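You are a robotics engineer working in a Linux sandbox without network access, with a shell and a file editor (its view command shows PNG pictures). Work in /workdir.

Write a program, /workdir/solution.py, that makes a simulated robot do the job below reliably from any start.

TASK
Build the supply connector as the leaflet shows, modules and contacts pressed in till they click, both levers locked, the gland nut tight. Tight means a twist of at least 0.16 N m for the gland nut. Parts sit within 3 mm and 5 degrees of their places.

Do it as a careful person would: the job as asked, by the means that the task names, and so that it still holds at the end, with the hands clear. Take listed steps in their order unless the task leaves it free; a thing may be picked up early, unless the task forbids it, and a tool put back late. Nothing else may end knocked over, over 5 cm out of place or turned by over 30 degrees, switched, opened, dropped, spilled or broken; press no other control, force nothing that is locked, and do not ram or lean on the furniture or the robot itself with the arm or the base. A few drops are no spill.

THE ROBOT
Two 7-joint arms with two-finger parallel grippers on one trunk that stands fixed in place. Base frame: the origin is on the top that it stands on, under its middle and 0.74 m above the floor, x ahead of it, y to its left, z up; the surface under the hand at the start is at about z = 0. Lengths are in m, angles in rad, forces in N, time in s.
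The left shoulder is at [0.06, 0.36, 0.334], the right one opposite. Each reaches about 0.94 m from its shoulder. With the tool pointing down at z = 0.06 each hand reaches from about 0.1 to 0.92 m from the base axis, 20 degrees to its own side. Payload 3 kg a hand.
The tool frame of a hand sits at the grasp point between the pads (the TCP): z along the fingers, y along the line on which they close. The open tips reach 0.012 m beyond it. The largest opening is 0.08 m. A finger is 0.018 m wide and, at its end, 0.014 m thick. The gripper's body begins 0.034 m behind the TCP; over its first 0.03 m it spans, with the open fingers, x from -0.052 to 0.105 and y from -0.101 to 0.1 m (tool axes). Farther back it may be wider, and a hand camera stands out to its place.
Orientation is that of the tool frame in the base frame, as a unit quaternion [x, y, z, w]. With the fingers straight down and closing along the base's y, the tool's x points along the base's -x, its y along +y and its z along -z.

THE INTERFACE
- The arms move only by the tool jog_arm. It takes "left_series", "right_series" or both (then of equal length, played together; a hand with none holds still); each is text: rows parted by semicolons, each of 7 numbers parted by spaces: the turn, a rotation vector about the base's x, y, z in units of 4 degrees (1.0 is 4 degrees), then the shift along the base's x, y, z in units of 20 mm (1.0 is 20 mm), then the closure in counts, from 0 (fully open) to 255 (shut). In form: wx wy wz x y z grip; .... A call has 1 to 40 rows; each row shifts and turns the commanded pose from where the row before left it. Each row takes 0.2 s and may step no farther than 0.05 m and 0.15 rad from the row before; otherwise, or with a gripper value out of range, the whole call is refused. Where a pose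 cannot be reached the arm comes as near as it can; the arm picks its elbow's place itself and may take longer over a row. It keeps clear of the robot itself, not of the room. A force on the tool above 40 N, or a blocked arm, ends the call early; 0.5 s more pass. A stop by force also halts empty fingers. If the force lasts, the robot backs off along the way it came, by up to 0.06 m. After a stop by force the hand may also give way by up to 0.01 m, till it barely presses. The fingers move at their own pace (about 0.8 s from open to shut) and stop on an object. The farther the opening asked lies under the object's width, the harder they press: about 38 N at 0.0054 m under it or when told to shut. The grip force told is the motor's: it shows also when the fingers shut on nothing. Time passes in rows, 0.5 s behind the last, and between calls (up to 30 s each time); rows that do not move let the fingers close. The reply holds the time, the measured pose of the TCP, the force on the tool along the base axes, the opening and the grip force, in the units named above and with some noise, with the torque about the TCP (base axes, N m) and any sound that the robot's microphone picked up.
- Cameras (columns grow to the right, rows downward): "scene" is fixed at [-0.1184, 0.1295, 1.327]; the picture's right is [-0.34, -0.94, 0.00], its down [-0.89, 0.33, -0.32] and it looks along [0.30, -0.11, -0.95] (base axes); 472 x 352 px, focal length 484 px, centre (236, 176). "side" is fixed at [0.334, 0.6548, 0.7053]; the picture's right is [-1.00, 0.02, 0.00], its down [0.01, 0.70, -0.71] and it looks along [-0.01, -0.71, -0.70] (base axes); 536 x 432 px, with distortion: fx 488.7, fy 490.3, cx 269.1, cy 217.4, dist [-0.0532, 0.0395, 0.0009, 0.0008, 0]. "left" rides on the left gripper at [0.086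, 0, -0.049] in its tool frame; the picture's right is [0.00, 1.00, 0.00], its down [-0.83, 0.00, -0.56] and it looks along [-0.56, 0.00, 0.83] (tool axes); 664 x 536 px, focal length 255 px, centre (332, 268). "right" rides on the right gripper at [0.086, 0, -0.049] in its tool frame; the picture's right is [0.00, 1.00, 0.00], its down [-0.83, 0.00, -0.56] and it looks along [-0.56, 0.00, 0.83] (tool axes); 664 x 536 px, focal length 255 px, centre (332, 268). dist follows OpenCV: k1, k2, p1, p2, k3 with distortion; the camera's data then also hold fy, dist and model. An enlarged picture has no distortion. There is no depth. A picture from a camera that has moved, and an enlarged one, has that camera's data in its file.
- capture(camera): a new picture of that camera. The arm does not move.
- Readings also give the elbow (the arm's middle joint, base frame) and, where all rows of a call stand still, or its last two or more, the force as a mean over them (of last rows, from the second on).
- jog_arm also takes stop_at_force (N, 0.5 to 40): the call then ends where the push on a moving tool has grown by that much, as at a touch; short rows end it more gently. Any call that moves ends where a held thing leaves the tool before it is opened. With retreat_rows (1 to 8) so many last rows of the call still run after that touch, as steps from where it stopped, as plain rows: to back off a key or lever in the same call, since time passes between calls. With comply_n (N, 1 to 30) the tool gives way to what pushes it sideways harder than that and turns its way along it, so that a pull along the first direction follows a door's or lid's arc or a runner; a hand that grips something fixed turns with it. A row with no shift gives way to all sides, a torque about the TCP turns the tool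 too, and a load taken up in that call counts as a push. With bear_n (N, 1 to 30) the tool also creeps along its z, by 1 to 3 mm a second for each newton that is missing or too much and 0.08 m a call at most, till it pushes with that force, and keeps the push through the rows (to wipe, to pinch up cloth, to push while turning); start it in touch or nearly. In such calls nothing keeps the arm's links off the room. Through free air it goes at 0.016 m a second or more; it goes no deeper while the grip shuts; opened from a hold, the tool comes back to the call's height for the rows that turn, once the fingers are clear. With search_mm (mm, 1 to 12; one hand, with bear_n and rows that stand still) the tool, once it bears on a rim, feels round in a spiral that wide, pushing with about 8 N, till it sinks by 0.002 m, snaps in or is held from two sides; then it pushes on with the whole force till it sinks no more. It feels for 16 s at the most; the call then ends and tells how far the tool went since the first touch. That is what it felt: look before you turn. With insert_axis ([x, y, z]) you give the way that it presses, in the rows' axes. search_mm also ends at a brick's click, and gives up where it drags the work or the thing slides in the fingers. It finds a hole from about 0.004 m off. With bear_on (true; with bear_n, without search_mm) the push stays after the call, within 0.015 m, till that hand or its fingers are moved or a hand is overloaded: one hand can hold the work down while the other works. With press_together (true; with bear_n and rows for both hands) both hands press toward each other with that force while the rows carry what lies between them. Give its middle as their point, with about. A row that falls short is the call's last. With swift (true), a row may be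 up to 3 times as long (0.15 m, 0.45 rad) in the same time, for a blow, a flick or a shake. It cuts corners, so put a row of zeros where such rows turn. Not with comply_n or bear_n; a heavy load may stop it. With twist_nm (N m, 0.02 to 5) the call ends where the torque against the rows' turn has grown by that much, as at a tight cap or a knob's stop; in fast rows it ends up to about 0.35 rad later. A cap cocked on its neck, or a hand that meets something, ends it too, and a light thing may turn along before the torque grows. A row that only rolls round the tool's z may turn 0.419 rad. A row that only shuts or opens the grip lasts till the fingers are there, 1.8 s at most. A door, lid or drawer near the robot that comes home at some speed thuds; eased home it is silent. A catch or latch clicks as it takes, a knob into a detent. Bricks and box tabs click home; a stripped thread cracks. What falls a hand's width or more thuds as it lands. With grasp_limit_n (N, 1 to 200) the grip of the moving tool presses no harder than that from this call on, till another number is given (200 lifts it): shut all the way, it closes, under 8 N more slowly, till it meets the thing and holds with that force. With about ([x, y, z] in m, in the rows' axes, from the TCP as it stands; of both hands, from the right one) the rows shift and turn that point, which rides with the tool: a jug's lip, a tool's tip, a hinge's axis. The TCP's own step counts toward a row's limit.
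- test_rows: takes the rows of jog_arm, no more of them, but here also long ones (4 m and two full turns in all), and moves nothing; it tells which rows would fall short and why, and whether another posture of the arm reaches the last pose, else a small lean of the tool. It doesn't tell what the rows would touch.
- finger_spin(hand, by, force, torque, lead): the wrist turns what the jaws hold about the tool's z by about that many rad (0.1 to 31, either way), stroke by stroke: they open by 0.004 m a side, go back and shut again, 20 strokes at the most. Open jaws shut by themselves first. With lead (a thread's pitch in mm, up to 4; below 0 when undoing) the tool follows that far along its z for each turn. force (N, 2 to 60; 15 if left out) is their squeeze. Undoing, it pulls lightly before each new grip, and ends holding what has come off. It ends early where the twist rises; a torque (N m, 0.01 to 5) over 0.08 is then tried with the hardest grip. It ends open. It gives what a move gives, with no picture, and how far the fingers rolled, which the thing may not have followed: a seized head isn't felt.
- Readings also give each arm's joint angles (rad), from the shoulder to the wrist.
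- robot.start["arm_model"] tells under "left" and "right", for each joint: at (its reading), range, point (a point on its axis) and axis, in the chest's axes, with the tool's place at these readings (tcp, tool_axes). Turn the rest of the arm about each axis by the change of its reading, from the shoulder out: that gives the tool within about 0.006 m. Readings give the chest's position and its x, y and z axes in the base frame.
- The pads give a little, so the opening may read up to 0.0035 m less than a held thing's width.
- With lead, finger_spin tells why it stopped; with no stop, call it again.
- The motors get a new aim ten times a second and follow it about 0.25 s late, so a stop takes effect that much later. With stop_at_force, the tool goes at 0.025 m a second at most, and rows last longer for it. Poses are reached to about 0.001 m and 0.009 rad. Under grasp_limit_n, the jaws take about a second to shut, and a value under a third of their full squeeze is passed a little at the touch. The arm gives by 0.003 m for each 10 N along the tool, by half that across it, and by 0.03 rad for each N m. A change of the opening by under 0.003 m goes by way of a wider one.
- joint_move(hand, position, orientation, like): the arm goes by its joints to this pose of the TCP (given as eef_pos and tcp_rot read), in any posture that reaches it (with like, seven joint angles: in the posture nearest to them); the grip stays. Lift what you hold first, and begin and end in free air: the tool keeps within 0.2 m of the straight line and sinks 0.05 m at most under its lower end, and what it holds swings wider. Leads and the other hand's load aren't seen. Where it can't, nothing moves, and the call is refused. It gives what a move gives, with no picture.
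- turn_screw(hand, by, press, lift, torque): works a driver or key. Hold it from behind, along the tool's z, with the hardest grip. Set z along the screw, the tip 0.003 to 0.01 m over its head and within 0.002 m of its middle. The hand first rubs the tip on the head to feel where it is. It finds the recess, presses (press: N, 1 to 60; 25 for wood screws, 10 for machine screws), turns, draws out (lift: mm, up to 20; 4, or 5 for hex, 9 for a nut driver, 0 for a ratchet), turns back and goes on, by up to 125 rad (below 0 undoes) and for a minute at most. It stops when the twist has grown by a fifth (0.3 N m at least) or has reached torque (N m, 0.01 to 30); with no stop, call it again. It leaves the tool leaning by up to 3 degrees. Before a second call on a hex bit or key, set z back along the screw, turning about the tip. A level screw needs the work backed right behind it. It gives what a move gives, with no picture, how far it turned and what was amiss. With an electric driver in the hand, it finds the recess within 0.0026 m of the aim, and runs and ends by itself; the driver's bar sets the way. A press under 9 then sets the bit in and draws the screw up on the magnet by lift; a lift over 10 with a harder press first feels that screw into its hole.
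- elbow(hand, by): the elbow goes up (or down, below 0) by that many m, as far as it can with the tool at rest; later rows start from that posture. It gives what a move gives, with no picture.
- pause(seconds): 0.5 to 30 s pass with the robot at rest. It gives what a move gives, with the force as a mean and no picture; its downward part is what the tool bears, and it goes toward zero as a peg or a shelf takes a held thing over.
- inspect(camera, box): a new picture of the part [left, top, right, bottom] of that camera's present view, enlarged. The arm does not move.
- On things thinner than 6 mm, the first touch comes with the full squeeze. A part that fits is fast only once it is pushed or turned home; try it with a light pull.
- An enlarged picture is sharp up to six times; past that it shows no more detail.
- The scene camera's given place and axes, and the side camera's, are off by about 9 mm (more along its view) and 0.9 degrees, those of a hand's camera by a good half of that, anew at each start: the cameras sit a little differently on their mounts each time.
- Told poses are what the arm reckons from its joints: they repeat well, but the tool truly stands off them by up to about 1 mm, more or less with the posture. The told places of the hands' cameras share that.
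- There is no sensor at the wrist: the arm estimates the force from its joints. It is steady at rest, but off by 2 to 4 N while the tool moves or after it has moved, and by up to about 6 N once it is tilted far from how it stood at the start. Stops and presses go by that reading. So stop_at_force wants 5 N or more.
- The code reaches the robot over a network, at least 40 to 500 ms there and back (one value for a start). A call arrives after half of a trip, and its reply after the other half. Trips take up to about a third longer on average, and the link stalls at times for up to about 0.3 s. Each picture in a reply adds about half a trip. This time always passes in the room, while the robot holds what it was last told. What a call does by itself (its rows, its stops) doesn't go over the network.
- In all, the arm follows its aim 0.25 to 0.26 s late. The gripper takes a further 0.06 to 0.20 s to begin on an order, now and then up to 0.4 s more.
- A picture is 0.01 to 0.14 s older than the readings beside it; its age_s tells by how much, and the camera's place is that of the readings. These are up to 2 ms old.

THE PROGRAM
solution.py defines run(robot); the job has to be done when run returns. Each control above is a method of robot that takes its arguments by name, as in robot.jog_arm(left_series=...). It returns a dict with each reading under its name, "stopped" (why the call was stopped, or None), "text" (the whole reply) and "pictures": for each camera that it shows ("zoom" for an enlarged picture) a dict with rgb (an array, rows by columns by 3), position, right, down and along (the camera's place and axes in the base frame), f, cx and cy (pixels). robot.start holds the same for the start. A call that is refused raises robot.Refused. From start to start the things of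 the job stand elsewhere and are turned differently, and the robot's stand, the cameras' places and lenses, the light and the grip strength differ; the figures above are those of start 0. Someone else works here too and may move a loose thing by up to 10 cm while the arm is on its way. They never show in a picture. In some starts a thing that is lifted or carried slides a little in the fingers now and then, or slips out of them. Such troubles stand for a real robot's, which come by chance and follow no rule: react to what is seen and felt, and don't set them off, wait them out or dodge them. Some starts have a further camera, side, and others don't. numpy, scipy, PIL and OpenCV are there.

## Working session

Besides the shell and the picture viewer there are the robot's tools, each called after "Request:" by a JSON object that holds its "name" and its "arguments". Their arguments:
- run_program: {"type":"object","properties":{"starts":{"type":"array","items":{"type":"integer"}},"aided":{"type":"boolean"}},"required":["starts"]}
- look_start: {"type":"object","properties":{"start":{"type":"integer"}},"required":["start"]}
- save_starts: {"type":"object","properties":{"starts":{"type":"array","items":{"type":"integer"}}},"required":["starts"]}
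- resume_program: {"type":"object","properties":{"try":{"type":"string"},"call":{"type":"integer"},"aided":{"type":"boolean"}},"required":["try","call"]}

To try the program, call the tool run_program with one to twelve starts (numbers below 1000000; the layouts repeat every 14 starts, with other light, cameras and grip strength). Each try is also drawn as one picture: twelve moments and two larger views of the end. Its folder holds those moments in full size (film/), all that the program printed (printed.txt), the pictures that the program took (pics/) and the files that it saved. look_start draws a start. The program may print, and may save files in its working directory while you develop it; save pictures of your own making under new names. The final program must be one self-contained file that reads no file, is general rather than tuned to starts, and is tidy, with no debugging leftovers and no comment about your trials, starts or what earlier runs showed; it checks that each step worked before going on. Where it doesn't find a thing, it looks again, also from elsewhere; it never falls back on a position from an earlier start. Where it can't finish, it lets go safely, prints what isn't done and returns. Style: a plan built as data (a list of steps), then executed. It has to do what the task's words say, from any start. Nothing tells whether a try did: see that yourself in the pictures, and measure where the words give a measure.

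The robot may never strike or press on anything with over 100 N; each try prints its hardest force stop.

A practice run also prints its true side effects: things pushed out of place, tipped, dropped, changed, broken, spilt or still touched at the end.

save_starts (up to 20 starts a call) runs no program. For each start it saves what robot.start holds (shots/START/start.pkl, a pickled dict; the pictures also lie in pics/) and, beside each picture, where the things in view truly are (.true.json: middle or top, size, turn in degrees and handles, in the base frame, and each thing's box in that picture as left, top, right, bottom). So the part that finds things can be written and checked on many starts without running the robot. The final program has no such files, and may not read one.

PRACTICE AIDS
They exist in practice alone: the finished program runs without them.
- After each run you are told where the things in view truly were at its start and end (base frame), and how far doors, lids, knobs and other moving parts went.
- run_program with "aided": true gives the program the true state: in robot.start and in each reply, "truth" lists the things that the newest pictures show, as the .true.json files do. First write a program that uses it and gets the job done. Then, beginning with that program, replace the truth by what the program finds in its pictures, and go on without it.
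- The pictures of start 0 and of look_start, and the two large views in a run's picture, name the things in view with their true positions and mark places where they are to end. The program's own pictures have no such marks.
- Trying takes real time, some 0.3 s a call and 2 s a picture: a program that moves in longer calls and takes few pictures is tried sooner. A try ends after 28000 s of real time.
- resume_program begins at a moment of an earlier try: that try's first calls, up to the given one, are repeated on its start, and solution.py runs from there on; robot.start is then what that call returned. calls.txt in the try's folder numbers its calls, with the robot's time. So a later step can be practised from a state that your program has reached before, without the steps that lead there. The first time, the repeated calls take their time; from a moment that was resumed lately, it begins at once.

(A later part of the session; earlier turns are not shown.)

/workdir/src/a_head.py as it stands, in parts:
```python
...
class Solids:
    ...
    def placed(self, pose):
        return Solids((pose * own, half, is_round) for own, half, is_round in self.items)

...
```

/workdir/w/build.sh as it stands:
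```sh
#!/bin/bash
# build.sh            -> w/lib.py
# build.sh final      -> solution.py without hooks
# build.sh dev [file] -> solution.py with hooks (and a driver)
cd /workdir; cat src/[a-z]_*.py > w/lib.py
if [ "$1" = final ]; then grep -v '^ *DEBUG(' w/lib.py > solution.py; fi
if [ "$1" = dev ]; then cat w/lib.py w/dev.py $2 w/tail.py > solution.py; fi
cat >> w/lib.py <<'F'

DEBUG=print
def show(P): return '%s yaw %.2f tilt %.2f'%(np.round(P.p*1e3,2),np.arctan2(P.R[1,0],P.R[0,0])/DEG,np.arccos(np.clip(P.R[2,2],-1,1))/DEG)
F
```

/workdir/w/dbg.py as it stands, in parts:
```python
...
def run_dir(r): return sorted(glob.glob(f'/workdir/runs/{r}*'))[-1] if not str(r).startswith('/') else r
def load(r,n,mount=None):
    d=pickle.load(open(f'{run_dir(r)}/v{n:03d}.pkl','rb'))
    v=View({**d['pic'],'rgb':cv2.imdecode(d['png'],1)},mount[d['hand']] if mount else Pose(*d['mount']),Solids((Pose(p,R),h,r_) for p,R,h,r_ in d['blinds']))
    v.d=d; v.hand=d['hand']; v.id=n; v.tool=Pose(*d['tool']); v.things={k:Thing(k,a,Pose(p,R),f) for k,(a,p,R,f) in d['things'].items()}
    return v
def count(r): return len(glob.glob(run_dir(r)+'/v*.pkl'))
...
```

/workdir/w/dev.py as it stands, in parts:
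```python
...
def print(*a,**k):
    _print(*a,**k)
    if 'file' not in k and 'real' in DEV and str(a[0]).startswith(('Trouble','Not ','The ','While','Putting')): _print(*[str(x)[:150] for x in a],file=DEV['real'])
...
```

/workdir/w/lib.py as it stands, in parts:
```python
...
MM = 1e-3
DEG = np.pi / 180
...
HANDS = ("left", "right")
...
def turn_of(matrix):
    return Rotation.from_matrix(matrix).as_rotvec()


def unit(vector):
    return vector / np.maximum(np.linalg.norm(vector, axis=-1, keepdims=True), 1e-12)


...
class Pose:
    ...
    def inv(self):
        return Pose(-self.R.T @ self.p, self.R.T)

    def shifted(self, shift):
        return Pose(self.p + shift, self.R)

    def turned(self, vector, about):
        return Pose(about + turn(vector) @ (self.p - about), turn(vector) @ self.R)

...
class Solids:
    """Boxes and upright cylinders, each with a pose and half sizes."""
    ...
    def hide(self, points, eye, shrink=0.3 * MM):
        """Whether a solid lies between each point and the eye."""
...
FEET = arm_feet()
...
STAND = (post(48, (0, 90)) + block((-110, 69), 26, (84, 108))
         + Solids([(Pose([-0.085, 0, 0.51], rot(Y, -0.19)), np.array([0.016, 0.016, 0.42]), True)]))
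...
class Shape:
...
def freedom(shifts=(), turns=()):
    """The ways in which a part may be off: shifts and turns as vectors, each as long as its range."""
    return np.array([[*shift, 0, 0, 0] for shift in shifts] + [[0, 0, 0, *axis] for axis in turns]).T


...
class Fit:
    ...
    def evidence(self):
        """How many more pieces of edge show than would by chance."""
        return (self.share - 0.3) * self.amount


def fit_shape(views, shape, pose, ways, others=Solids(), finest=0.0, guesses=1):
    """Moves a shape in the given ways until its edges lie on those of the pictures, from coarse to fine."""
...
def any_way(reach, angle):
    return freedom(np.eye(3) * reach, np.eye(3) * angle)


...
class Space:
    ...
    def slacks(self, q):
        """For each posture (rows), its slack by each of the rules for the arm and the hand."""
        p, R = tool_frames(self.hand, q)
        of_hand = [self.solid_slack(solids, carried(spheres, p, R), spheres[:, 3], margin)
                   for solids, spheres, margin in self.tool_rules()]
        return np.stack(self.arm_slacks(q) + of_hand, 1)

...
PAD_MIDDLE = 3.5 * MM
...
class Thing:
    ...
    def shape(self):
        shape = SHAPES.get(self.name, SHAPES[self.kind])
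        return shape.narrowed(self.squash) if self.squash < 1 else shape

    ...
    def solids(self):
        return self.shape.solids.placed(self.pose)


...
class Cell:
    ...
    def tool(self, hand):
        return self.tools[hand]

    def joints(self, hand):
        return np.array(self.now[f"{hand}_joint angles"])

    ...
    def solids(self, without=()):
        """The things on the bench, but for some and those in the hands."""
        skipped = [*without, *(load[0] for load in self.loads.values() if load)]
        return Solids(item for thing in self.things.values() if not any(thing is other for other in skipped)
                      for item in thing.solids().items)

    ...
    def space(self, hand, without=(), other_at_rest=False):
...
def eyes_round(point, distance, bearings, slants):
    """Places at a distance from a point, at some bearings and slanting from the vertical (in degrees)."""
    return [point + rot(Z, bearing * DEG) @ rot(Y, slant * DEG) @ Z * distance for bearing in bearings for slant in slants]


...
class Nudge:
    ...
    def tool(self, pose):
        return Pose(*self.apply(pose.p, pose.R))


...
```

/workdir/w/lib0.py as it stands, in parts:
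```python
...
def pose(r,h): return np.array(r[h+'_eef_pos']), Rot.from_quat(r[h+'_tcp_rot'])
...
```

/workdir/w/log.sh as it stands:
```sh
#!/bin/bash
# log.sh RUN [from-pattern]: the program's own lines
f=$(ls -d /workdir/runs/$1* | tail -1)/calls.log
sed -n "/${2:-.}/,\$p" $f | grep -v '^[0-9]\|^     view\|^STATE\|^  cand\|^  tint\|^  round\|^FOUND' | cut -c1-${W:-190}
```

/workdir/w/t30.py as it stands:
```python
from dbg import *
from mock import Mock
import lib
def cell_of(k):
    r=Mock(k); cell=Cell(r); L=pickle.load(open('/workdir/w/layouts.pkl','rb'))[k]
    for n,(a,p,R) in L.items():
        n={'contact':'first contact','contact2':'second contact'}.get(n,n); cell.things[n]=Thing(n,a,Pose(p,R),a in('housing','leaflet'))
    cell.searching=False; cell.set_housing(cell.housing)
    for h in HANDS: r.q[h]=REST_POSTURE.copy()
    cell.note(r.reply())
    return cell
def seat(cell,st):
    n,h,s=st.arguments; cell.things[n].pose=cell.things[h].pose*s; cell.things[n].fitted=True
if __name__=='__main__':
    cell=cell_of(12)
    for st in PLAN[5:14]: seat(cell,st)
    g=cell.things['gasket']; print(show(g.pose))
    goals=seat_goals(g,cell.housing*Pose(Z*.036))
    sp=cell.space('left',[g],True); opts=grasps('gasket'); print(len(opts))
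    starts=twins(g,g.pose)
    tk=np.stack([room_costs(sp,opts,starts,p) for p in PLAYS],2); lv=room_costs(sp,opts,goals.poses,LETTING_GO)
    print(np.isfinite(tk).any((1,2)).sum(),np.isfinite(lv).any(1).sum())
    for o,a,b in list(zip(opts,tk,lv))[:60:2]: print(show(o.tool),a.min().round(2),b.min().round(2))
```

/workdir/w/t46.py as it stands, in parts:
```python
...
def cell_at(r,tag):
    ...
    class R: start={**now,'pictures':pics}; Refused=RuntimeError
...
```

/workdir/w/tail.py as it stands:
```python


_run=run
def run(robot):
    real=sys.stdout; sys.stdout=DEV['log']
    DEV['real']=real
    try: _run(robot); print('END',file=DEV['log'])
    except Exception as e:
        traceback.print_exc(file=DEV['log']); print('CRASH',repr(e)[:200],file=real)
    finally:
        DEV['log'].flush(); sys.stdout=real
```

```bash
cd /workdir/w; cat t46.py | head -40; cat t49.py; W=170 ./log.sh 040_start68 "===== the green" | grep -v '^right_\|^chest\|^left_' | head -70
```

```text
from t30 import *
import dbg
def cell_at(r,tag):
    d,calls,n,now,pics=pickle.load(open(dbg.run_dir(r)+'/s%s.pkl'%tag,'rb'))
    def dec(x):
        if isinstance(x,dict): return {k:dec(v) for k,v in x.items()}
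        if isinstance(x,tuple):
            if x[0]=='Pose': return Pose(x[1],x[2])
            if x[0]=='Thing': return Thing(**dec(x[1]))
            return tuple(dec(v) for v in x[1])
        return x
    class R: start={**now,'pictures':pics}; Refused=RuntimeError
    cell=Cell(R); cell.__dict__.update(dec(d)); return cell
if __name__=='__main__':
  for tag in ('18_0','18_1'):
    cell=cell_at('039',tag); sp=cell.space('right'); q=cell.joints('right')[None]
    print(q,sp.arm_slack(q),sp.tool_slack(*tool_frames('right',q)), cell.tool('right').p)
    c=arm_spheres(link_frames('right',q))[0]
    for n,t in list(cell.things.items()):
        d=t.solids().distance(c)-LINK_RADII
        if d[LINK_OF<6].min()<.03: print(n,[int(d[LINK_OF==k].min()*1e3) for k in range(7)])
    print([int((FEET.distance(c)-LINK_RADII)[LINK_OF==k].min()*1e3) for k in range(7)])
from dbg import *
import sys
ims=[]
for r,n in (('040_start68',83),('040_start68',85),('040_start57',98),('040_start57',100),('040_start65',101),('040_start65',103)):
    v=load(r,n); name,p,R=v.d['load']; S=SHAPES[name]; P=v.tool*Pose(p,R)
    ims.append(label(overlay(v,[(S,P)]),'%s %d'%(r,n)))
grid(ims,3,.8)
===== the green module in the frame 0 step 9 cpu 74
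pick green module ('left', '[ 0.   0.  30.5] yaw 90.00 tilt 180.00', 46, np.float64(1.2), Nudge(skew=0.0, offset=0.0, leeway=0.0))
loose green module [427.22  88.83  -0.05] yaw -20.35 tilt 0.00 moved [-0.3  0.2 -0.1] 0.66 148
gripped 29.2 [0.278  0.2678 0.3515]
held green module moved [-0.8  0.1 -0.3] [ 0.2 -0.4  0.3] 0.56 149
held green module moved [-0.1  0.   2.2] [ 0.2 -0.6  0.2] 0.57 147
host frame [254.63 -79.77  40.08] yaw 0.18 tilt 0.00 moved [-1.  -0.2  0.1] 0.77 164
held green module moved [ 4.3 -0.1  6.3] [-0.6 33.   0.2] 0.62 97
host frame [254.59 -79.8   40.16] yaw 0.17 tilt 0.00 moved [-1.  -0.3  0.2] 0.77 116
held green module moved [-2.3  0.2  1.5] [-0.1  0.1  0. ] 0.50 85
host frame [254.45 -80.16  39.99] yaw 0.11 tilt 0.00 moved [-1.2 -0.6 -0. ] 0.75 151
held green module moved [ 0.4 -0.  -0.3] [ 0.1 -0.  -0.1] 0.55 86
host frame [254.37 -80.12  39.99] yaw 0.10 tilt 0.00 moved [-1.2 -0.6 -0. ] 0.74 152
in [ 0.2 -0.1 13.3] [ 1.5 -0.7  2.3] lift 0.0
search [ 2.7 -3.2  5.4] [-1.6 -0.7 -1.4] .12, -0.24]
push 22 [ 2.7 -3.2  5.3] [-0.6 -1.4 -0.1] 0
push 29 [ 2.7 -3.3  5. ] [-1.2 -0.2  3.4] 0
host frame [256.31 -79.53  40.03] yaw 0.59 tilt 0.00 moved [0.7 0.  0. ] 0.59 17
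seated green module [257.44 -89.99  43.95] yaw 0.22 tilt 0.00 [ 1.  -0.2  0.9] 0.36 101 clicks 0
host frame [255.94 -79.08  39.98] yaw 0.06 tilt 0.00 moved [ 0.3  0.5 -0. ] 0.67 214
push 22 [ 0.3 -0.9 13.4] [ 0.2 -0.4  2.6] 0
push 29 [ 0.  -1.4 13.1] [-0.5 -2.   6.3] 0
pressed 13.1 [-0.5 -2.   6.3] 0
host frame [255.93 -77.52  41.55] yaw 0.05 tilt 0.00 moved [0.3 2.  1.6] 0.69 116
seated green module [256.69 -87.91  47.4 ] yaw 0.36 tilt 0.00 [ 0.8 -0.1  2.8] 0.27 122 clicks 0
Trouble with the green module in the frame: the green module does not go home
===== the green module in the frame 1 step 9 cpu 76
pick green module ('left', '[ 0.   0.  30.5] yaw 90.00 tilt 180.00', 46, np.float64(1.1), Nudge(skew=0.0, offset=0.0, leeway=0.0))
loose green module [256.4  -86.87  56.11] yaw -0.19 tilt 0.00 moved [ 0.8  3.  -0. ] 0.32 126
Trouble with the green module in the frame: the green module is not where it was
===== the green module in the frame 2 step 9 cpu 76
Traceback (most recent call last):
  File "solution.py", line 2469, in run
    try: _run(robot); print('END',file=DEV['log'])
         ~~~~^^^^^^^
  File "solution.py", line 2378, in run
    execute(Cell(robot), PLAN)
    ~~~~~~~^^^^^^^^^^^^^^^^^^^
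  File "solution.py", line 2369, in execute
    if not carry_out(cell, step):
           ~~~~~~~~~^^^^^^^^^^^^
  File "solution.py", line 2351, in carry_out
    step.action(cell, *step.arguments)
    ~~~~~~~~~~~^^^^^^^^^^^^^^^^^^^^^^^
  File "solution.py", line 2154, in fit_part
    search(cell, cell.last_seen)
    ~~~~~~^^^^^^^^^^^^^^^^^^^^^^
  File "solution.py", line 1467, in search
    look(cell, cell.housing.p if near is None else near, *manner)
    ~~~~^^^^^^^^^^^^^^^^^^^^^^^^^^^^^^^^^^^^^^^^^^^^^^^^^^^^^^^^^
  File "solution.py", line 1457, in search_round
    take_stock(cell, scan(cell, [(point, bearing) for bearing in bearings], 0.3, (18, 28), low, high, tile), low, high)
    ~~~~~~~~~~^^^^^^^^^^^^^^^^^^^^^^^^^^^^^^^^^^^^^^^^^^^^^^^^^^^^^^^^^^^^^^^^^^^^^^^^^^^^^^^^^^^^^^^^^^^^^^^^^^^^^^^^^
  File "solution.py", line 1478, in take_stock
    edge_map, forgotten = EdgeMap(views, low, high), []
                          ~~~~~~~^^^^^^^^^^^^^^^^^^
  File "solution.py", line 1161, in __init__
    self.edges = np.concatenate(edges)
                 ~~~~~~~~~~~~~~^^^^^^^
ValueError: need at least one array to concatenate
```

```bash
cd /workdir/w; cat dev.py; grep -h "^seated.*\(module\|contact\)\|^pressed" ../runs/04*/calls.log ../runs/03[6-9]*/calls.log | cut -c1-150 | awk '/clicks 0/ || /pressed/' | head -50
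```

```text
# ===== development hooks =====
import pickle, time, traceback, sys
np.set_printoptions(precision=4,suppress=True,linewidth=200)
def short(r): return ' | '.join(l for l in r['text'].split('\n') if not l.startswith(('left_','right_','chest','clock','left joints allow','right joints allow')))
def show(P): return '%s yaw %.2f tilt %.2f'%(np.round(P.p*1e3,2),np.arctan2(P.R[1,0],P.R[0,0])/DEG,np.arccos(np.clip(P.R[2,2],-1,1))/DEG)
DEBUG=print
DEV=dict(n=0,calls=0,log=open('calls.log','w'),tag='',truth={})
def gaps(cell,h,q):
    c=arm_spheres(link_frames(h,q)); T=tool_frames(h,q); o=HANDS[1-HANDS.index(h)]; oc=arm_spheres(link_frames(o,cell.joints(o)))
    f=lambda a:'%d@%d'%(a.min()*1e3,a.argmin()); out=''
    for nm,S in (('feet',FEET),('stand',STAND)):
        d=S.distance(c)-LINK_RADII
        out+=' %s links %s hand %s'%(nm,[f(d[:,LINK_OF==k].min(1)) for k in range(2,6)],f((S.distance(carried(HAND_SPHERES,*T))-HAND_SPHERES[:,3]).min(1)))
    g=lambda i,j:f(sphere_gap(c[:,LINK_OF==i],LINK_RADII[LINK_OF==i],c[:,LINK_OF==j],LINK_RADII[LINK_OF==j]))
    return out+' other '+f(sphere_gap(c[:,LINK_OF>0],LINK_RADII[LINK_OF>0],oc,LINK_RADII))+' self %s'%{(i,j):g(i,j) for i,j in ((0,5),(0,6),(1,4),(1,5),(1,6),(2,6),(4,6))}+' room '+f(joint_room(q))
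_ask=Cell.ask
def ask(self,control,**k):
    DEV['calls']+=1
    h=k.get('hand') or k.get('camera') or ('left' if 'left_series' in k else 'right')
    try: r=_ask(self,control,**k)
    except Exception as e:
        print('EXC',DEV['calls'],control,e,file=DEV['log'],flush=True); DEV['calls']-=1
        if control=='joint_move': print('EXC from',self.joints(h).tolist(),'to',np.round(k['like'],3).tolist(),gaps(self,h,np.linspace(self.joints(h),k['like'],30)),file=DEV['log'],flush=True)
        raise
    o={a:(len(b.split(';')) if a.endswith('series') else b) for a,b in k.items() if a not in('position','orientation','like','hand','camera')}
    if h in HANDS:
        print(DEV['calls'],'t=%.1f'%r['clock'],control,h,o,'p',np.round(self.tool(h).p*1e3,1),'F',r[h+'_contact_force'],'open %.1f'%(r[h+'_opening']*1e3),'g',r[h+'_grasp_force'],('q %s drift %.2f'%(r[h+'_joint angles'],np.abs(self.joints(h)-k['like']).max()) if control=='joint_move' else ''),'' if control in('inspect','capture') else short(r),file=DEV['log'],flush=True)
    if r.get('truth'): DEV['truth']=r['truth']
    return r
Cell.ask=ask
_look=Cell.look
def look(self,hand,box=None):
    v=_look(self,hand,box); DEV['n']+=1; v.id=DEV['n']
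    pic=self.now['pictures'][hand if box is None else 'zoom']
    pickle.dump(dict(png=cv2.imencode('.png',v.rgb)[1],pic={a:b for a,b in pic.items() if a!='rgb'},hand=hand,mount=(self.mounts[hand].p,self.mounts[hand].R),
        blinds=[(p.p,p.R,h,r) for p,h,r in v.blinds.items],tool=(self.tool(hand).p,self.tool(hand).R),opening=self.opening(hand),call=DEV['calls'],truth=self.now.get('truth'),
        things={n:(t.kind,t.pose.p,t.pose.R,t.fitted) for n,t in self.things.items()},
        load=self.loads[hand] and (self.loads[hand][0].name,self.loads[hand][1].p,self.loads[hand][1].R),caller=[f.name for f in traceback.extract_stack()[-5:-1]]),open('v%03d.pkl'%DEV['n'],'wb'))
    print('     view',DEV['n'],file=DEV['log'],flush=True)
    return v
Cell.look=look
def dump(cell,tag):
    d={k:v for k,v in cell.__dict__.items() if k not in('robot','now')}
    def enc(x):
        if isinstance(x,Pose): return ('Pose',x.p,x.R)
        if isinstance(x,Thing): return ('Thing',{k:enc(v) for k,v in x.__dict__.items()})
        if isinstance(x,dict): return {k:enc(v) for k,v in x.items()}
        if isinstance(x,tuple): return ('tuple',[enc(v) for v in x])
        return x
    pickle.dump((enc(d),DEV['calls'],DEV['n'],{k:v for k,v in cell.now.items() if k!='pictures'},cell.robot.start['pictures']),open(f's{tag}.pkl','wb')); _print('STATE',tag,'call',DEV['calls'])
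def restore(robot,path):
    d,DEV['calls'],DEV['n'],now,pics=pickle.load(open(path,'rb'))
    def dec(x):
        if isinstance(x,dict): return {k:dec(v) for k,v in x.items()}
        if isinstance(x,tuple):
            if x[0]=='Pose': return Pose(x[1],x[2])
            if x[0]=='Thing': return Thing(**dec(x[1]))
            return tuple(dec(v) for v in x[1])
        return x
    robot.start.update({**now,**robot.start,'pictures':pics})
    cell=Cell(robot); cell.__dict__.update(dec(d))
    for h,l in cell.loads.items():
        if l: cell.loads[h]=cell.things[l[0].name],l[1]
    return cell
def from_truth(cell,robot):
    LAY=pickle.load(open('/workdir/w/layouts.pkl','rb'))
    for k,L in LAY.items():
        c=[t['centre'] for t in robot.start['truth'] if t['name']=='connector leaflet'][0]
        a,p,R=L['leaflet']
        if np.linalg.norm((p+R@[.0965,0,0]-c)[:2])<.003: break
    print('layout',k)
    for n,(a,p,R) in L.items():
        n={'contact':'first contact','contact2':'second contact'}.get(n,n); cell.things[n]=Thing(n,a,Pose(p,R),a in('housing','leaflet'))
    cell.searching=False; cell.set_housing(cell.housing)
def checkpoint(cell,step):
    n=[s.title for s in PLAN].index(step.title)
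    dump(cell,'%d_%d'%(n,cell.tries)); return 'step %d cpu %d'%(n,time.process_time())
_print=print
def print(*a,**k):
    _print(*a,**k)
    if 'file' not in k and 'real' in DEV and str(a[0]).startswith(('Trouble','Not ','The ','While','Putting')): _print(*[str(x)[:150] for x in a],file=DEV['real'])
DEBUG=_print
pressed -0.7 [ 0.6 -0.7  1.4] 0
pressed -0.6 [0.3 1.6 2. ] 0
pressed -0.8 [0.9 1.3 0.8] 0
seated white module [ 254.08 -231.12   54.36] yaw 0.18 tilt 0.00 [-0.4  0.5 11.4] 0.29 102 clicks 0
pressed 13.5 [-0.2  0.3  5.7] 0
seated white module [ 252.87 -231.7    45.72] yaw -0.73 tilt 0.00 [-0.8 -0.1  1.6] 0.33 116 clicks 0
seated beige module [ 253.41 -128.02   44.02] yaw -0.09 tilt 0.00 [-0.4  1.   0.8] 0.49 148 clicks 0
pressed -0.2 [ 0.5 -0.7  2.3] 0
seated beige module [ 254.22 -128.75   46.12] yaw -0.06 tilt 0.00 [ 0.1 -0.1  2.8] 0.40 149 clicks 0
pressed -0.2 [-0.5  0.3  4.7] 0
seated beige module [ 254.49 -128.76   46.55] yaw 0.07 tilt 0.00 [0.  0.6 3.2] 0.40 149 clicks 0
pressed -0.8 [-0.8 -0.2  6.9] 0
seated beige module [ 254.75 -130.48   44.37] yaw 0.02 tilt 0.00 [ 0.3 -0.7  1.1] 0.42 165 clicks 0
seated orange module [254.44 -62.48  48.03] yaw 1.00 tilt 0.00 [-0.2 -1.3  5.2] 0.45 138 clicks 0
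pressed 0.1 [-1.1  0.9  1.5] 1
seated white module [254.92 -80.58  44.79] yaw -0.14 tilt 0.00 [-0.2  0.8  1.8] 0.37 94 clicks 0
pressed 13.8 [0.7 1.3 4.6] 0
seated white module [255.78 -80.78  45.18] yaw 0.13 tilt 0.00 [1.1 0.6 2.4] 0.33 114 clicks 0
seated green module [257.44 -89.99  43.95] yaw 0.22 tilt 0.00 [ 1.  -0.2  0.9] 0.36 101 clicks 0
pressed 13.1 [-0.5 -2.   6.3] 0
seated green module [256.69 -87.91  47.4 ] yaw 0.36 tilt 0.00 [ 0.8 -0.1  2.8] 0.27 122 clicks 0
seated beige module [256.36 -29.64  48.61] yaw -0.15 tilt 0.00 [ 0.1 -0.1  4.1] 0.65 151 clicks 0
pressed -2.2 [-6.6  5.7 26.5] 1
seated first contact [264.13 -71.33  71.56] yaw -0.36 tilt 0.00 [ 0.2 -1.   6.4] 0.68 48 clicks 0
pressed -3.0 [-3.4  5.2 28.7] 1
seated second contact [249.41 -70.65  70.24] yaw -0.16 tilt 0.00 [-0.3 -0.2  6.2] 0.58 46 clicks 0
pressed -2.3 [-5.3  4.6 31.2] 1
```

```bash
cd /workdir/w; W=150 ./log.sh 040_start57 "===== the white" | grep -v '^right_\|^chest\|^left_' | sed -n 18,44p; cat > t51.py <<'E'
from t46 import *
cell=cell_at('040_start68','9_2'); cell.searching=True
for h in HANDS: print(h,cell.joints(h),cell.tool(h).p)
point=cell.last_seen*[1,1,0]
for hand in HANDS:
    sp=cell.space(hand); print(hand,sp.slacks(cell.joints(hand)[None]))
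    for eye in eyes_round(point,0.3,(180,90),(18,28)):
        print((cell.solids()+FEET+STAND).hide((point + unit(eye - point) * 0.035)[None], eye))
E
python t51.py
```

```text
held white module moved [ 2.7  0.3 -1.5] [ 0.  -0.1 -0. ] 0.55 82
host frame [ 254.79 -180.1    40.  ] yaw -0.03 tilt 0.00 moved [0. 0. 0.] 0.00 0
in [ 0.2 -0.6  6.8] [ 1.1 -0.9 -0.4] lift 0.0
push 22 [0.3 0.  6.5] [ 1.5 -0.7  2.7] 0
push 29 [ 0.1 -0.1  6.5] [1.1 0.7 4.7] 0
host frame [ 255.13 -180.09   39.99] yaw -0.70 tilt 0.00 moved [ 0.3  0.  -0. ] 0.81 9
seated white module [ 254.08 -231.12   54.36] yaw 0.18 tilt 0.00 [-0.4  0.5 11.4] 0.29 102 clicks 0
host frame [ 254.25 -182.71   39.99] yaw -0.43 tilt 0.00 moved [-0.5 -2.6 -0. ] 0.70 127
push 22 [ 0.7 -1.1 13.8] [ 0.5 -0.4  3.7] 0
push 29 [ 0.7 -1.4 13.5] [-0.2  0.3  5.7] 0
pressed 13.5 [-0.2  0.3  5.7] 0
host frame [ 254.01 -180.14   41.09] yaw -0.42 tilt 0.00 moved [-0.8 -0.   1.1] 0.68 52
seated white module [ 252.87 -231.7    45.72] yaw -0.73 tilt 0.00 [-0.8 -0.1  1.6] 0.33 116 clicks 0
Trouble with the white module in the frame: the white module does not go home
===== the white module in the frame 1 step 11 cpu 76
pick white module ('left', '[ 0.   0.  30.5] yaw 90.00 tilt 180.00', 46, np.float64(1.2), Nudge(skew=0.0, offset=0.0, leeway=0.0))
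loose white module [ 253.38 -225.48   55.34] yaw -0.81 tilt 0.00 moved [-1.4  6.1 -1.2] 0.41 117
Trouble with the white module in the frame: the white module has shifted
===== the white module in the frame 2 step 11 cpu 77
pick white module ('left', '[ 0.   0.  30.5] yaw -90.00 tilt 180.00', 46, np.float64(2.0), Nudge(skew=0.0, offset=0.0, leeway=0.0))
loose white module [ 253.5  -220.34   54.66] yaw 179.32 tilt 0.00 moved [ 0.1  5.1 -0.7] 0.42 117
Trouble with the white module in the frame: the white module has shifted
===== the white module in the frame 3 step 11 cpu 77
pick white module ('left', '[ 0.   0.  35.5] yaw -90.00 tilt 180.00', 46, np.float64(2.7), Nudge(skew=0.0, offset=0.0, leeway=0.0))
loose white module [ 253.46 -225.32   55.49] yaw 179.27 tilt 0.00 moved [-0.  -5.   0.8] 0.40 117
Trouble with the white module in the frame: the white module has shifted
===== the white module in the frame 4 step 11 cpu 78
left [ 0.527  0.061  0.632  2.416 -0.056  0.681 -0.368] [ 0.2548 -0.0896  0.1904]
right [-0.002 -0.45   0.     1.6   -0.002  0.998  0.   ] [ 0.535  -0.3601  0.847 ]
left [[0.03   0.03   0.03   0.1037 0.1243 0.1162 0.03   0.03   0.03   0.03  ]]
[ True]
[ True]
[ True]
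[ True]
right [[0.03   0.03   0.03   0.1037 0.1943 0.2476 0.03   0.03   0.03   0.03  ]]
[ True]
[ True]
[ True]
[ True]
```

```bash
cd /workdir/w; ./build.sh >/dev/null; cat > t52.py <<'E'
from dbg import *
import sys,time
def fitted(view,shape,tool,held,others,shift,angle):
    start=(tool*held).turned(tool.R[:,1]*angle,tool(Z*PAD_MIDDLE)).shifted(shift)
    slides=freedom(tool.R.T*np.array([[5],[1],[5]])*MM,[tool.R[:,1]*7*DEG])
    fit=fit_shape([view],shape,start,slides,others,guesses=2)
    return fit_shape([view],shape,fit.pose,any_way(.7*MM,.7*DEG),others,guesses=0)
def d(fit,tool,held,shape):
    now=tool.inv()*fit.pose
    return '%s %5.1f %.2f %3d e%4.0f'%(((now(shape.middle)-held(shape.middle))*1e3).round(1),turn_of(now.R@held.R.T)[1]/DEG,fit.share,fit.amount,fit.evidence())
for r in ('040_start68','040_start57','040_start65','040_start56','040_start63','036_start54'):
    for n in range(40,count(r)+1):
        try: dd=pickle.load(open(f'{run_dir(r)}/v{n:03d}.pkl','rb'))
        except Exception: continue
        if 'look_in_hand' not in dd['caller'] or dd['load'][0]=='gasket': continue
        v=load(r,n); name,p,R=v.d['load']; th=v.things[name]; held=Pose(p,R)
        others=sum((t.solids() for k,t in v.things.items() if k!=name),Solids())
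        f=fitted(v,th.shape,v.tool,held,others,0*Z,0)
        if f.share<.53:
            s=max((fitted(v,th.shape,v.tool,held,others,-Z*dr*MM,a*DEG) for dr in (0,9) for a in (-26,-13,0,13,26)),key=Fit.evidence)
            print(r[-2:],n,name[:6],'z%3d'%(v.tool.p[2]*1e3),d(f,v.tool,held,th.shape),'|',d(s,v.tool,held,th.shape),flush=True)
E
python t52.py
```

```text
68 85 green  z102 [ 0.4 -0.1 -0.2]   0.1 0.49 133 e  25 | [ 4.3 -0.1  6.3]  33.0 0.62  97 e  31
68 87 green  z 99 [-2.3  0.2  1.5]   0.1 0.50  85 e  17 | [-4.   0.1 -6.4] -33.2 0.49 125 e  23
57 98 white  z101 [-0.  0.  0.]  -0.0 0.50 114 e  22 | [4.6 0.4 4.9]  29.3 0.59  89 e  26
65 81 green  z100 [ 0.3  0.1 -0.2]  -0.2 0.52 130 e  29 | [ 0.3  0.1 -0.2]  -0.2 0.52 130 e  29
65 83 green  z 93 [ 0.  0. -0.]   0.2 0.50 126 e  25 | [3.7 0.5 6.7]  33.4 0.58  95 e  26
65 103 white  z 91 [-0.4  0.   0.3]   2.9 0.46 117 e  19 | [ 8.3 -0.6  3.6]  33.1 0.65  81 e  29
56 108 first  z 86 [ 1.2 -0.4 -1.3]  -1.9 0.43  48 e   6 | [-4.7 -0.2  1.2]  -4.8 0.49  52 e  10
56 118 second z123 [ 1.   0.1 -0.7]  -0.7 0.51  47 e  10 | [ 0.7  0.1 -0.4]  -0.3 0.52  48 e  11
54 106 first  z 87 [ 2.3 -0.  -3.5]  -1.7 0.49  50 e  10 | [ 2.3 -0.  -3.5]  -1.7 0.49  50 e  10
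54 116 second z137 [-1.3 -0.   1. ]   1.0 0.50  60 e  12 | [-1.3 -0.   1. ]   1.0 0.50  60 e  12
54 118 second z120 [ 0.8  0.  -0.6]  -0.6 0.47  57 e  10 | [ 0.8  0.  -0.6]  -0.6 0.47  57 e  10
```

```bash
cd /workdir/w; W=130 ./log.sh 040_start56 "===== the first contact" | grep -v '^right_\|^chest\|^left_' | head -44; W=130 ./log.sh 036_start54 "===== the first contact" | grep -v '^right_\|^chest\|^left_\|^host' | head -36
```

```text
===== the first contact in the black module 0 step 12 cpu 80
pick first contact ('right', '[ 0.   0.  31.5] yaw 90.00 tilt 180.00', 27, np.float64(2.7), Nudge(skew=0.0, offset=0.0, leeway=0.0
loose first contact [  61.81 -138.45    0.07] yaw -29.32 tilt 0.00 moved [0.6 0.1 0.1] 0.62 56
gripped 9.9 [-0.3073 -0.0472  0.5268]
held first contact moved [ 1.2 -0.4 -1.3] [ 0.1 -1.9  0. ] 0.43 48
EXC 309 joint_move it found no way there; nothing moved
EXC from [0.637, -0.119, -0.705, 2.285, -2.267, -0.415, -2.225] to [1.211, -0.014, -0.693, 2.433, -1.061, 0.064, -1.275]  feet lin
EXC 309 joint_move it found no way there; nothing moved
EXC from [0.637, -0.119, -0.705, 2.285, -2.267, -0.415, -2.225] to [0.924, -0.066, -0.699, 2.359, -1.664, -0.176, -1.75]  feet lin
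EXC 311 joint_move it found no way there; nothing moved
EXC from [0.794, -0.059, -0.571, 2.354, -1.676, -0.182, -1.726] to [1.211, -0.014, -0.693, 2.433, -1.061, 0.064, -1.275]  feet lin
held first contact moved [-0.9  0.1  1.6] [-0.1  0.5  0. ] 0.55 49
host black module [255.42  31.11  43.34] yaw -0.12 tilt 0.00 moved [0.7 0.1 0.3] 0.63 93
held first contact moved [ 0.4 -0.  -0.2] [-0.1 -0.2  0. ] 0.58 54
host black module [255.42  31.45  43.26] yaw 0.01 tilt 0.00 moved [0.7 0.5 0.3] 0.63 92
in [-0.1  0.   4.5] [ 1.1 -1.5 -2.8] lift -0.0
push 25 [ 0.2  1.2 -3.9] [ 0.4 -2.8 21.9] 1
host black module [255.31  32.61  43.28] yaw 0.23 tilt 0.00 moved [0.6 1.6 0.3] 0.62 80
seated first contact [262.84  32.91  64.17] yaw 0.21 tilt 0.00 [0.  0.3 0.9] 0.62 45 clicks 1
===== the second contact in the black module 0 step 13 cpu 95
pick second contact ('left', '[ 0.   0.  31.5] yaw 90.00 tilt 180.00', 27, np.float64(1.5), Nudge(skew=0.0, offset=0.0, leeway=0.0
loose second contact [321.45 -54.29   1.29] yaw 104.61 tilt 0.00 moved [-1.1 -0.4  1.3] 0.70 55
gripped 9.9 [0.6518 0.2918 0.6124]
held second contact moved [-0.2  0.1  0.1] [ 0.4 -0.7  0. ] 0.57 48
held second contact moved [-0.2 -0.   0.1] [-0.  -0.2  0. ] 0.55 49
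host black module [255.18  32.3   43.21] yaw 0.28 tilt 0.00 moved [0.5 1.3 0.2] 0.63 82
held second contact moved [ 1.   0.1 -0.7] [-0.1 -0.7 -0. ] 0.51 47
host black module [255.09  32.18  43.28] yaw 0.39 tilt 0.00 moved [0.4 1.2 0.3] 0.63 82
held second contact moved [-0.3 -0.   0.2] [-0.1  0.1 -0. ] 0.54 47
host black module [255.1   32.41  43.04] yaw 0.41 tilt 0.00 moved [0.4 1.4 0. ] 0.59 70
in [-0.3 -0.8  6.2] [-0.3 -2.8  1.7] lift -0.0
push 25 [-0.2 -0.8 -3. ] [ 1.5 -2.5  0.9] 1
host black module [254.81  31.38  43.14] yaw -0.76 tilt 0.00 moved [0.1 0.4 0.1] 0.62 67
seated second contact [247.26  31.66  64.33] yaw -0.75 tilt 0.00 [-0.   0.2  1.2] 0.72 45 clicks 1
===== the gasket on the housing 0 step 14 cpu 99
pick gasket ('left', '[ 0. 20. 13.] yaw -90.00 tilt 180.00', 73, np.float64(4.4), Nudge(skew=0.0, offset=0.0, leeway=0.0))
loose gasket [ 215.26 -254.36   10.38] yaw -4.67 tilt 0.00 moved [0.1 0.3 0.4] 0.72 260
gripped 43.5 [ 0.2153 -0.2705 -0.084 ]
held gasket moved [ 1.3 -0.2  1.1] [ 0.2 -0.2 -0. ] 0.63 230
held gasket moved [ 4. -0.  0.] [0.2 0.  0. ] 0.62 206
host housing [254.36  20.49  -0.01] yaw -0.01 tilt 0.00 moved [-0.3 -0.2 -0. ] 0.75 310
held gasket moved [-3.6  0.  -1.4] [-0.3 -0.2 -0. ] 0.66 215
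host housing [254.26  20.51   0.02] yaw -0.03 tilt 0.00 moved [-0.4 -0.2  0. ] 0.78 362
held gasket moved [-1.4  0.   0.1] [-0.   0.2  0. ] 0.59 259
===== the first contact in the black module 0 step 12 cpu 63
pick first contact ('left', '[ 0.   0.  31.5] yaw -90.00 tilt 180.00', 27, np.float64(1.5))
loose first contact [162.21  -8.57  -0.  ] yaw 105.85 tilt 0.00 moved [-1.9 -0.6  0. ] 0.43 56
gripped 9.9 [0.2891 0.3747 0.8   ]
held first contact moved [ 2.3 -0.  -3.5] [ 0.9 -1.7  0. ] 0.49 50
held first contact moved [-0.5 -0.   0.6] [-0.  1.  0.] 0.63 50
held first contact moved [ 0.1  0.  -0.1] [-0.  -0.1  0. ] 0.62 51
in [0.3 0.  5.2] [-0.2  0.4  1.6] lift 2.3
seated first contact [264.13 -71.33  71.56] yaw -0.36 tilt 0.00 [ 0.2 -1.   6.4] 0.68 48 clicks 0
pressed -3.0 [-3.4  5.2 28.7] 1
seated first contact [263.78 -71.55  65.87] yaw -0.25 tilt 0.00 [-0.2 -0.3  0.1] 0.65 44 clicks 1
===== the second contact in the black module 0 step 13 cpu 68
pick second contact ('left', '[ 0.   0.  31.5] yaw 90.00 tilt 180.00', 27, np.float64(1.6))
loose second contact [ 322.2 -220.8    0. ] yaw 57.89 tilt 0.00 moved [ 1.1 -0.3  0. ] 0.44 55
gripped 9.9 [0.9018 0.3967 0.    ]
held second contact moved [ 3.7  1.3 -3.7] [-0.3 -1.6 -0. ] 0.55 50
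held second contact moved [-1.3 -0.   1. ] [0.2 1.  0. ] 0.50 60
held second contact moved [ 0.8  0.  -0.6] [-0.1 -0.6  0. ] 0.47 57
in [-0.3  0.2 16.1] [-1.8 -0.5  2.2] lift 2.3
search [-1.3  0.   5.7] [-0.2  0.5  2.2] 0.08, -0.01]
stops so far: 1, the hardest at 43 N
seated second contact [249.41 -70.65  70.24] yaw -0.16 tilt 0.00 [-0.3 -0.2  6.2] 0.58 46 clicks 0
pressed -2.3 [-5.3  4.6 31.2] 1
seated second contact [248.61 -71.12  64.31] yaw -0.18 tilt 0.00 [ 0.2 -0.1  0.2] 0.51 38 clicks 1
===== the gasket on the housing 0 step 14 cpu 73
pick gasket None
pick gasket None
pick gasket None
Trouble with the gasket on the housing: the gasket cannot be gripped where it seems to lie
===== the gasket on the housing 1 step 14 cpu 82
pick gasket None
pick gasket None
pick gasket None
Trouble with the gasket on the housing: the gasket cannot be gripped where it seems to lie
===== the gasket on the housing 2 step 14 cpu 93
pick gasket None
```

```bash
cd /workdir/w; sed -n 1,161p ../src/a_head.py | grep -v '^$' | sed -n 60,140p; cat > t53.py <<'E'
from dbg import *
import sys,time
for r in ('040_start68','040_start57','040_start65','040_start56'):
    for n in range(50,count(r)+1):
        try: dd=pickle.load(open(f'{run_dir(r)}/v{n:03d}.pkl','rb'))
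        except Exception: continue
        if not ({'look_at_host','excess_height'}&set(dd['caller'][-2:])): continue
        v=load(r,n); T=v.things
        if not T['frame'].fitted or T['white module'].fitted: continue
        host=T['frame']; ld=v.d['load']
        guests=[t for t in T.values() if t.kind=='module' and t.fitted]
        if len(guests)<3: continue
        def oth(skip):
            o=sum((t.solids() for k,t in T.items() if not any(t is s for s in skip) and not(ld and k==ld[0])),Solids())
            return o+T[ld[0]].shape.solids.placed(v.tool*Pose(*ld[1:])) if ld else o
        f=fit_shape([v],host.shape,host.pose,freedom([X*2.5*MM,Y*2.5*MM,Z*.7*MM],[Z*DEG]),oth([host]),guesses=2)
        P=[host.pose.inv()*t.pose for t in guests]
        S=Shape(sum((t.shape.solids.placed(p) for t,p in zip(guests,P)),host.shape.solids),np.concatenate([host.shape.edges]+[p(t.shape.edges) for t,p in zip(guests,P)]))
        t0=time.time()
        g=fit_shape([v],S,host.pose,freedom([X*3.5*MM,Y*3.5*MM,Z*.7*MM],[Z*DEG]),oth([host,*guests]),guesses=3)
        s=lambda f:'%s %5.1f %.2f %3d'%(((f.pose.p-host.pose.p)*1e3).round(1),turn_of(f.pose.R@host.pose.R.T)[2]/DEG,f.share,f.amount)
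        print(r[-2:],n,len(guests),dd['caller'][-2][:7],s(f),'|',s(g),'%.1fs'%(time.time()-t0),flush=True)
E
python t53.py
```

```text
class Solids:
    """Boxes and upright cylinders, each with a pose and half sizes."""
    def __init__(self, items=()):
        self.items = list(items)
        self.p = np.array([pose.p for pose, _, _ in self.items]).reshape(-1, 3)
        self.R = np.array([pose.R for pose, _, _ in self.items]).reshape(-1, 3, 3)
        self.half = np.array([half for _, half, _ in self.items]).reshape(-1, 3)
        self.round = np.array([is_round for _, _, is_round in self.items], bool)
    def __add__(self, other):
        return Solids(self.items + other.items)
    def placed(self, pose):
        return Solids((pose * own, half, is_round) for own, half, is_round in self.items)
    def distance(self, points, horizon=np.inf):
        """Signed distance of each point to the nearest solid, exact up to the horizon."""
        flat = points.reshape(-1, 3)
        nearest = np.full(len(flat), horizon)
        reach = np.abs(self.R * self.half[:, None]).sum(2) + horizon
        close = ((self.p + reach > flat.min(0, initial=np.inf)) & (self.p - reach < flat.max(0, initial=-np.inf))).all(1)
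        for p, R, half, is_round, extent in zip(*(values[close] for values in (self.p, self.R, self.half, self.round, reach))):
            near = np.flatnonzero(np.abs(flat[:, 2] - p[2]) < extent[2])
            near = near[(np.abs(flat[near, :2] - p[:2]) < extent[:2]).all(1)]
            if not len(near):
                continue
            local = (flat[near] - p) @ R
            excess = np.abs(local) - half
            if is_round:
                excess = np.c_[np.hypot(local[:, 0], local[:, 1]) - half[0], excess[:, 2]]
            gap = np.linalg.norm(np.maximum(excess, 0), axis=1) + np.minimum(excess.max(1), 0)
            nearest[near] = np.minimum(nearest[near], gap)
        return nearest.reshape(points.shape[:-1])
    def hide(self, points, eye, shrink=0.3 * MM):
        """Whether a solid lies between each point and the eye."""
        half = self.half[:, None] - shrink
        start = (eye - self.p)[:, None] @ self.R
        ray = (points - eye) @ self.R + 1e-12
        one, other = (-half - start) / ray, (half - start) / ray
        enter, leave = np.minimum(one, other).max(2), np.maximum(one, other).min(2)
        if self.round.any():
            k = self.round
            a, b = (ray[k, :, :2] ** 2).sum(2), (ray[k, :, :2] * start[k, :, :2]).sum(2)
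            root = np.sqrt(np.maximum(b * b - a * ((start[k, :, :2] ** 2).sum(2) - half[k, :, 0] ** 2), 0))
            enter[k], leave[k] = np.maximum(enter[k], (-b - root) / a), np.minimum(leave[k], (-b + root) / a)
        return ((enter < leave) & (enter < 1) & (leave > 0)).any(0)
    def lowest(self):
        slant = np.abs(self.R[:, 2])
        across = np.where(self.round, self.half[:, 0] * np.hypot(slant[:, 0], slant[:, 1]), (slant * self.half)[:, :2].sum(1))
        return (self.p[:, 2] - across - slant[:, 2] * self.half[:, 2]).min()
    def near_line(self, a, b, width):
        """The solids that may come within a width of the line from a to b."""
        along = np.clip((self.p - a) @ (b - a) / max((b - a) @ (b - a), 1e-12), 0, 1)
        gap = np.linalg.norm(a + along[:, None] * (b - a) - self.p, axis=1) - np.linalg.norm(self.half, axis=1)
        return Solids(item for item, is_near in zip(self.items, gap < width) if is_near)
def block(x, y, z):
    """A box from its extents in mm; a single number stands for plus and minus that."""
    low, high = np.array([e if np.ndim(e) else (-e, e) for e in (x, y, z)], float).T * MM
    return Solids([(Pose((low + high) / 2), (high - low) / 2, False)])
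def post(radius, z, at=(0, 0)):
    """An upright cylinder, in mm."""
    centre = np.array([*at, (z[0] + z[1]) / 2]) * MM
    return Solids([(Pose(centre), np.array([radius, radius, (z[1] - z[0]) / 2]) * MM, True)])
68 84 3 line_up [-1.  -0.2  0.1]   0.3 0.77 164 | [-1.  -0.2  0.2]   0.2 0.59 476 0.1s
68 86 3 line_up [-1.  -0.3  0.2]   0.3 0.77 116 | [-1.1 -0.2  0.5]   0.2 0.65 442 0.0s
68 88 3 line_up [-1.2 -0.6 -0. ]   0.2 0.75 151 | [-1.1 -0.5  0.1]   0.2 0.58 441 0.0s
68 90 3 line_up [-1.2 -0.6 -0. ]   0.2 0.74 152 | [-1.2 -0.5  0.1]   0.2 0.56 445 0.0s
68 91 3 fit_par [0.7 0.  0. ]   0.7 0.59  17 | [0.4 0.8 0.7]  -0.0 0.48 231 0.0s
68 92 3 press [ 0.3  0.5 -0. ]   0.1 0.67 214 | [0.3 0.5 0.1]   0.1 0.54 494 0.0s
68 93 3 fit_par [0.3 2.  1.6]   0.1 0.69 116 | [0.3 3.  2. ]   0.2 0.50 255 0.0s
57 80 3 line_up [-0.6 -1.7 -0. ]  -0.0 0.69 157 | [-0.8 -1.7 -0. ]   0.0 0.56 474 0.0s
57 82 3 line_up [-1.1 -1.8 -0.1]  -0.2 0.62 135 | [-1.2 -1.7  0. ]  -0.2 0.52 468 0.0s
57 83 3 fit_par [-0.5 -3.6  0.5]  -0.1 0.84  64 | [-0.7 -2.   0. ]   0.1 0.57 245 0.0s
57 87 4 line_up [-0.3 -1.7  0.2]   0.0 0.72 140 | [-0.4 -1.7 -0.1]   0.1 0.59 529 0.0s
57 89 4 line_up [-0.3 -1.6 -0. ]   0.0 0.84  74 | [-0.4 -1.5 -0.1]   0.1 0.58 504 0.1s
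57 90 4 fit_par [-0.5  2.2  1.2]  -0.1 0.75  84 | [-0.6 -0.6  1.3]  -0.0 0.65 232 0.0s
57 97 5 line_up [ 1.1 -1.5 -0.2]   0.0 0.76 105 | [-0.5 -1.6  0.4]   0.1 0.55 606 0.1s
57 99 5 line_up [-0.4 -0.6  0.2]   0.0 0.68  50 | [-0.5 -1.5  0.1]   0.2 0.54 553 0.1s
57 101 5 line_up [0. 0. 0.]   0.0 0.00   0 | [-1.  -1.6  0.2]  -0.0 0.46 459 0.1s
57 103 5 line_up [0. 0. 0.]   0.0 0.00   0 | [-0.8 -1.7  0.3]   0.1 0.50 446 0.0s
57 104 5 fit_par [ 0.3  0.  -0. ]  -0.7 0.81   9 | [-0.5 -1.4  0.2]  -0.7 0.56 171 0.0s
57 105 5 press [-0.5 -2.6 -0. ]  -0.4 0.70 127 | [-0.5 -1.  -0.2]  -0.3 0.60 607 0.1s
57 106 5 fit_par [-0.8 -0.   1.1]  -0.4 0.68  52 | [-0.7  0.6  0.1]  -0.2 0.46 192 0.0s
65 80 3 line_up [-0.6  0.1  0.1]  -0.0 0.79 164 | [-0.7  0.2  0.1]  -0.0 0.55 496 0.0s
65 82 3 line_up [1.7 0.3 1. ]  -0.0 0.73 138 | [-0.9  0.3  0. ]  -0.1 0.53 457 0.0s
65 84 3 line_up [-0.9  0.1  0.7]  -0.1 0.76 120 | [-0.9  0.1 -0.1]  -0.0 0.51 480 0.0s
65 86 3 line_up [1.5 0.3 1.1]  -0.0 0.77 135 | [-0.9  0.3 -0.1]  -0.1 0.53 465 0.0s
65 87 3 fit_par [0.3 2.  1.4]  -0.1 0.79 105 | [0.5 0.7 0.1]  -0.1 0.58 252 0.0s
65 91 4 line_up [1.  0.8 0.1]  -0.1 0.70 197 | [1.  0.8 0.1]  -0.1 0.61 325 0.0s
65 93 4 line_up [0.8 0.8 0. ]  -0.1 0.63 203 | [0.8 0.8 0. ]  -0.1 0.63 203 0.0s
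65 94 4 fit_par [-0.2 -0.3 -0.2]  -0.1 0.58 144 | [-0.4 -0.5  0. ]   0.1 0.50 348 0.0s
65 95 4 press [-0.4 -0.6 -0.3]  -0.0 0.83 164 | [-0.4 -0.7 -0.3]  -0.0 0.67 355 0.0s
65 96 4 fit_par [-0.6 -0.9 -0.2]  -0.0 0.82 130 | [-0.6 -1.2 -0.5]  -0.0 0.66 203 0.0s
65 100 5 line_up [-1.1 -0.8  0.2]  -0.0 0.78 106 | [-1.1 -0.8  0.3]  -0.0 0.54 636 0.1s
65 102 5 line_up [ 0.1 -2.1 -0.4]   0.0 0.56  62 | [-1.2 -1.1  0.1]  -0.1 0.52 572 0.0s
65 104 5 line_up [-1.  -1.3  0.1]  -0.0 0.78  49 | [-1.  -1.   0.3]  -0.1 0.51 532 0.1s
65 106 5 line_up [0. 0. 0.]   0.0 0.00   0 | [-1.1 -1.8  0.5]   0.1 0.45 402 0.0s
65 107 5 fit_par [0.1 0.  0. ]  -0.0 0.87  10 | [-0.4  0.1  1. ]   0.0 0.47 183 0.0s
65 108 5 press [-0.3  1.2  0. ]  -0.1 0.80 129 | [-0.3  0.4  0.1]  -0.1 0.52 594 0.1s
65 109 5 fit_par [-0.2  0.1 -0.2]  -0.2 0.71  52 | [-0.2  2.7  1.7]  -0.3 0.49 190 0.0s
56 87 3 line_up [-0.4  1.  -0.2]  -0.0 0.78 221 | [-0.4  1.  -0.2]  -0.1 0.78 231 0.0s
56 89 3 line_up [-0.4  1.1  0.1]  -0.0 0.72 191 | [-0.3  1.1  0.1]  -0.0 0.72 191 0.0s
56 90 3 fit_par [0.  0.9 0.1]   0.2 0.75 137 | [0.  0.9 0.3]   0.2 0.72 197 0.0s
56 94 4 line_up [0.1 1.6 0.6]   0.2 0.65 203 | [0.1 1.5 0.7]   0.1 0.62 342 0.0s
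56 96 4 line_up [0.1 1.7 0.4]   0.1 0.61 208 | [0.1 1.7 0.4]   0.1 0.62 212 0.0s
56 97 4 fit_par [0.7 1.6 0.1]   0.2 0.62 155 | [0.6 1.4 0.3]   0.3 0.54 366 0.0s
56 101 5 line_up [-0.   0.6  0.1]   0.4 0.75 117 | [0.1 0.4 0.7]   0.4 0.56 588 0.1s
56 103 5 line_up [ 1.1 -0.8 -0.1]   0.1 0.79  57 | [-0.1  0.6  1. ]   0.3 0.55 572 0.0s
56 105 5 line_up [ 1.1 -0.6 -0.3]   0.0 0.80  58 | [0.  0.1 0.7]   0.4 0.54 594 0.1s
56 106 5 fit_par [0.3 0.4 0.4]  -0.1 0.73  35 | [-0.3  0.5  1.7]   0.7 0.60 194 0.0s
```

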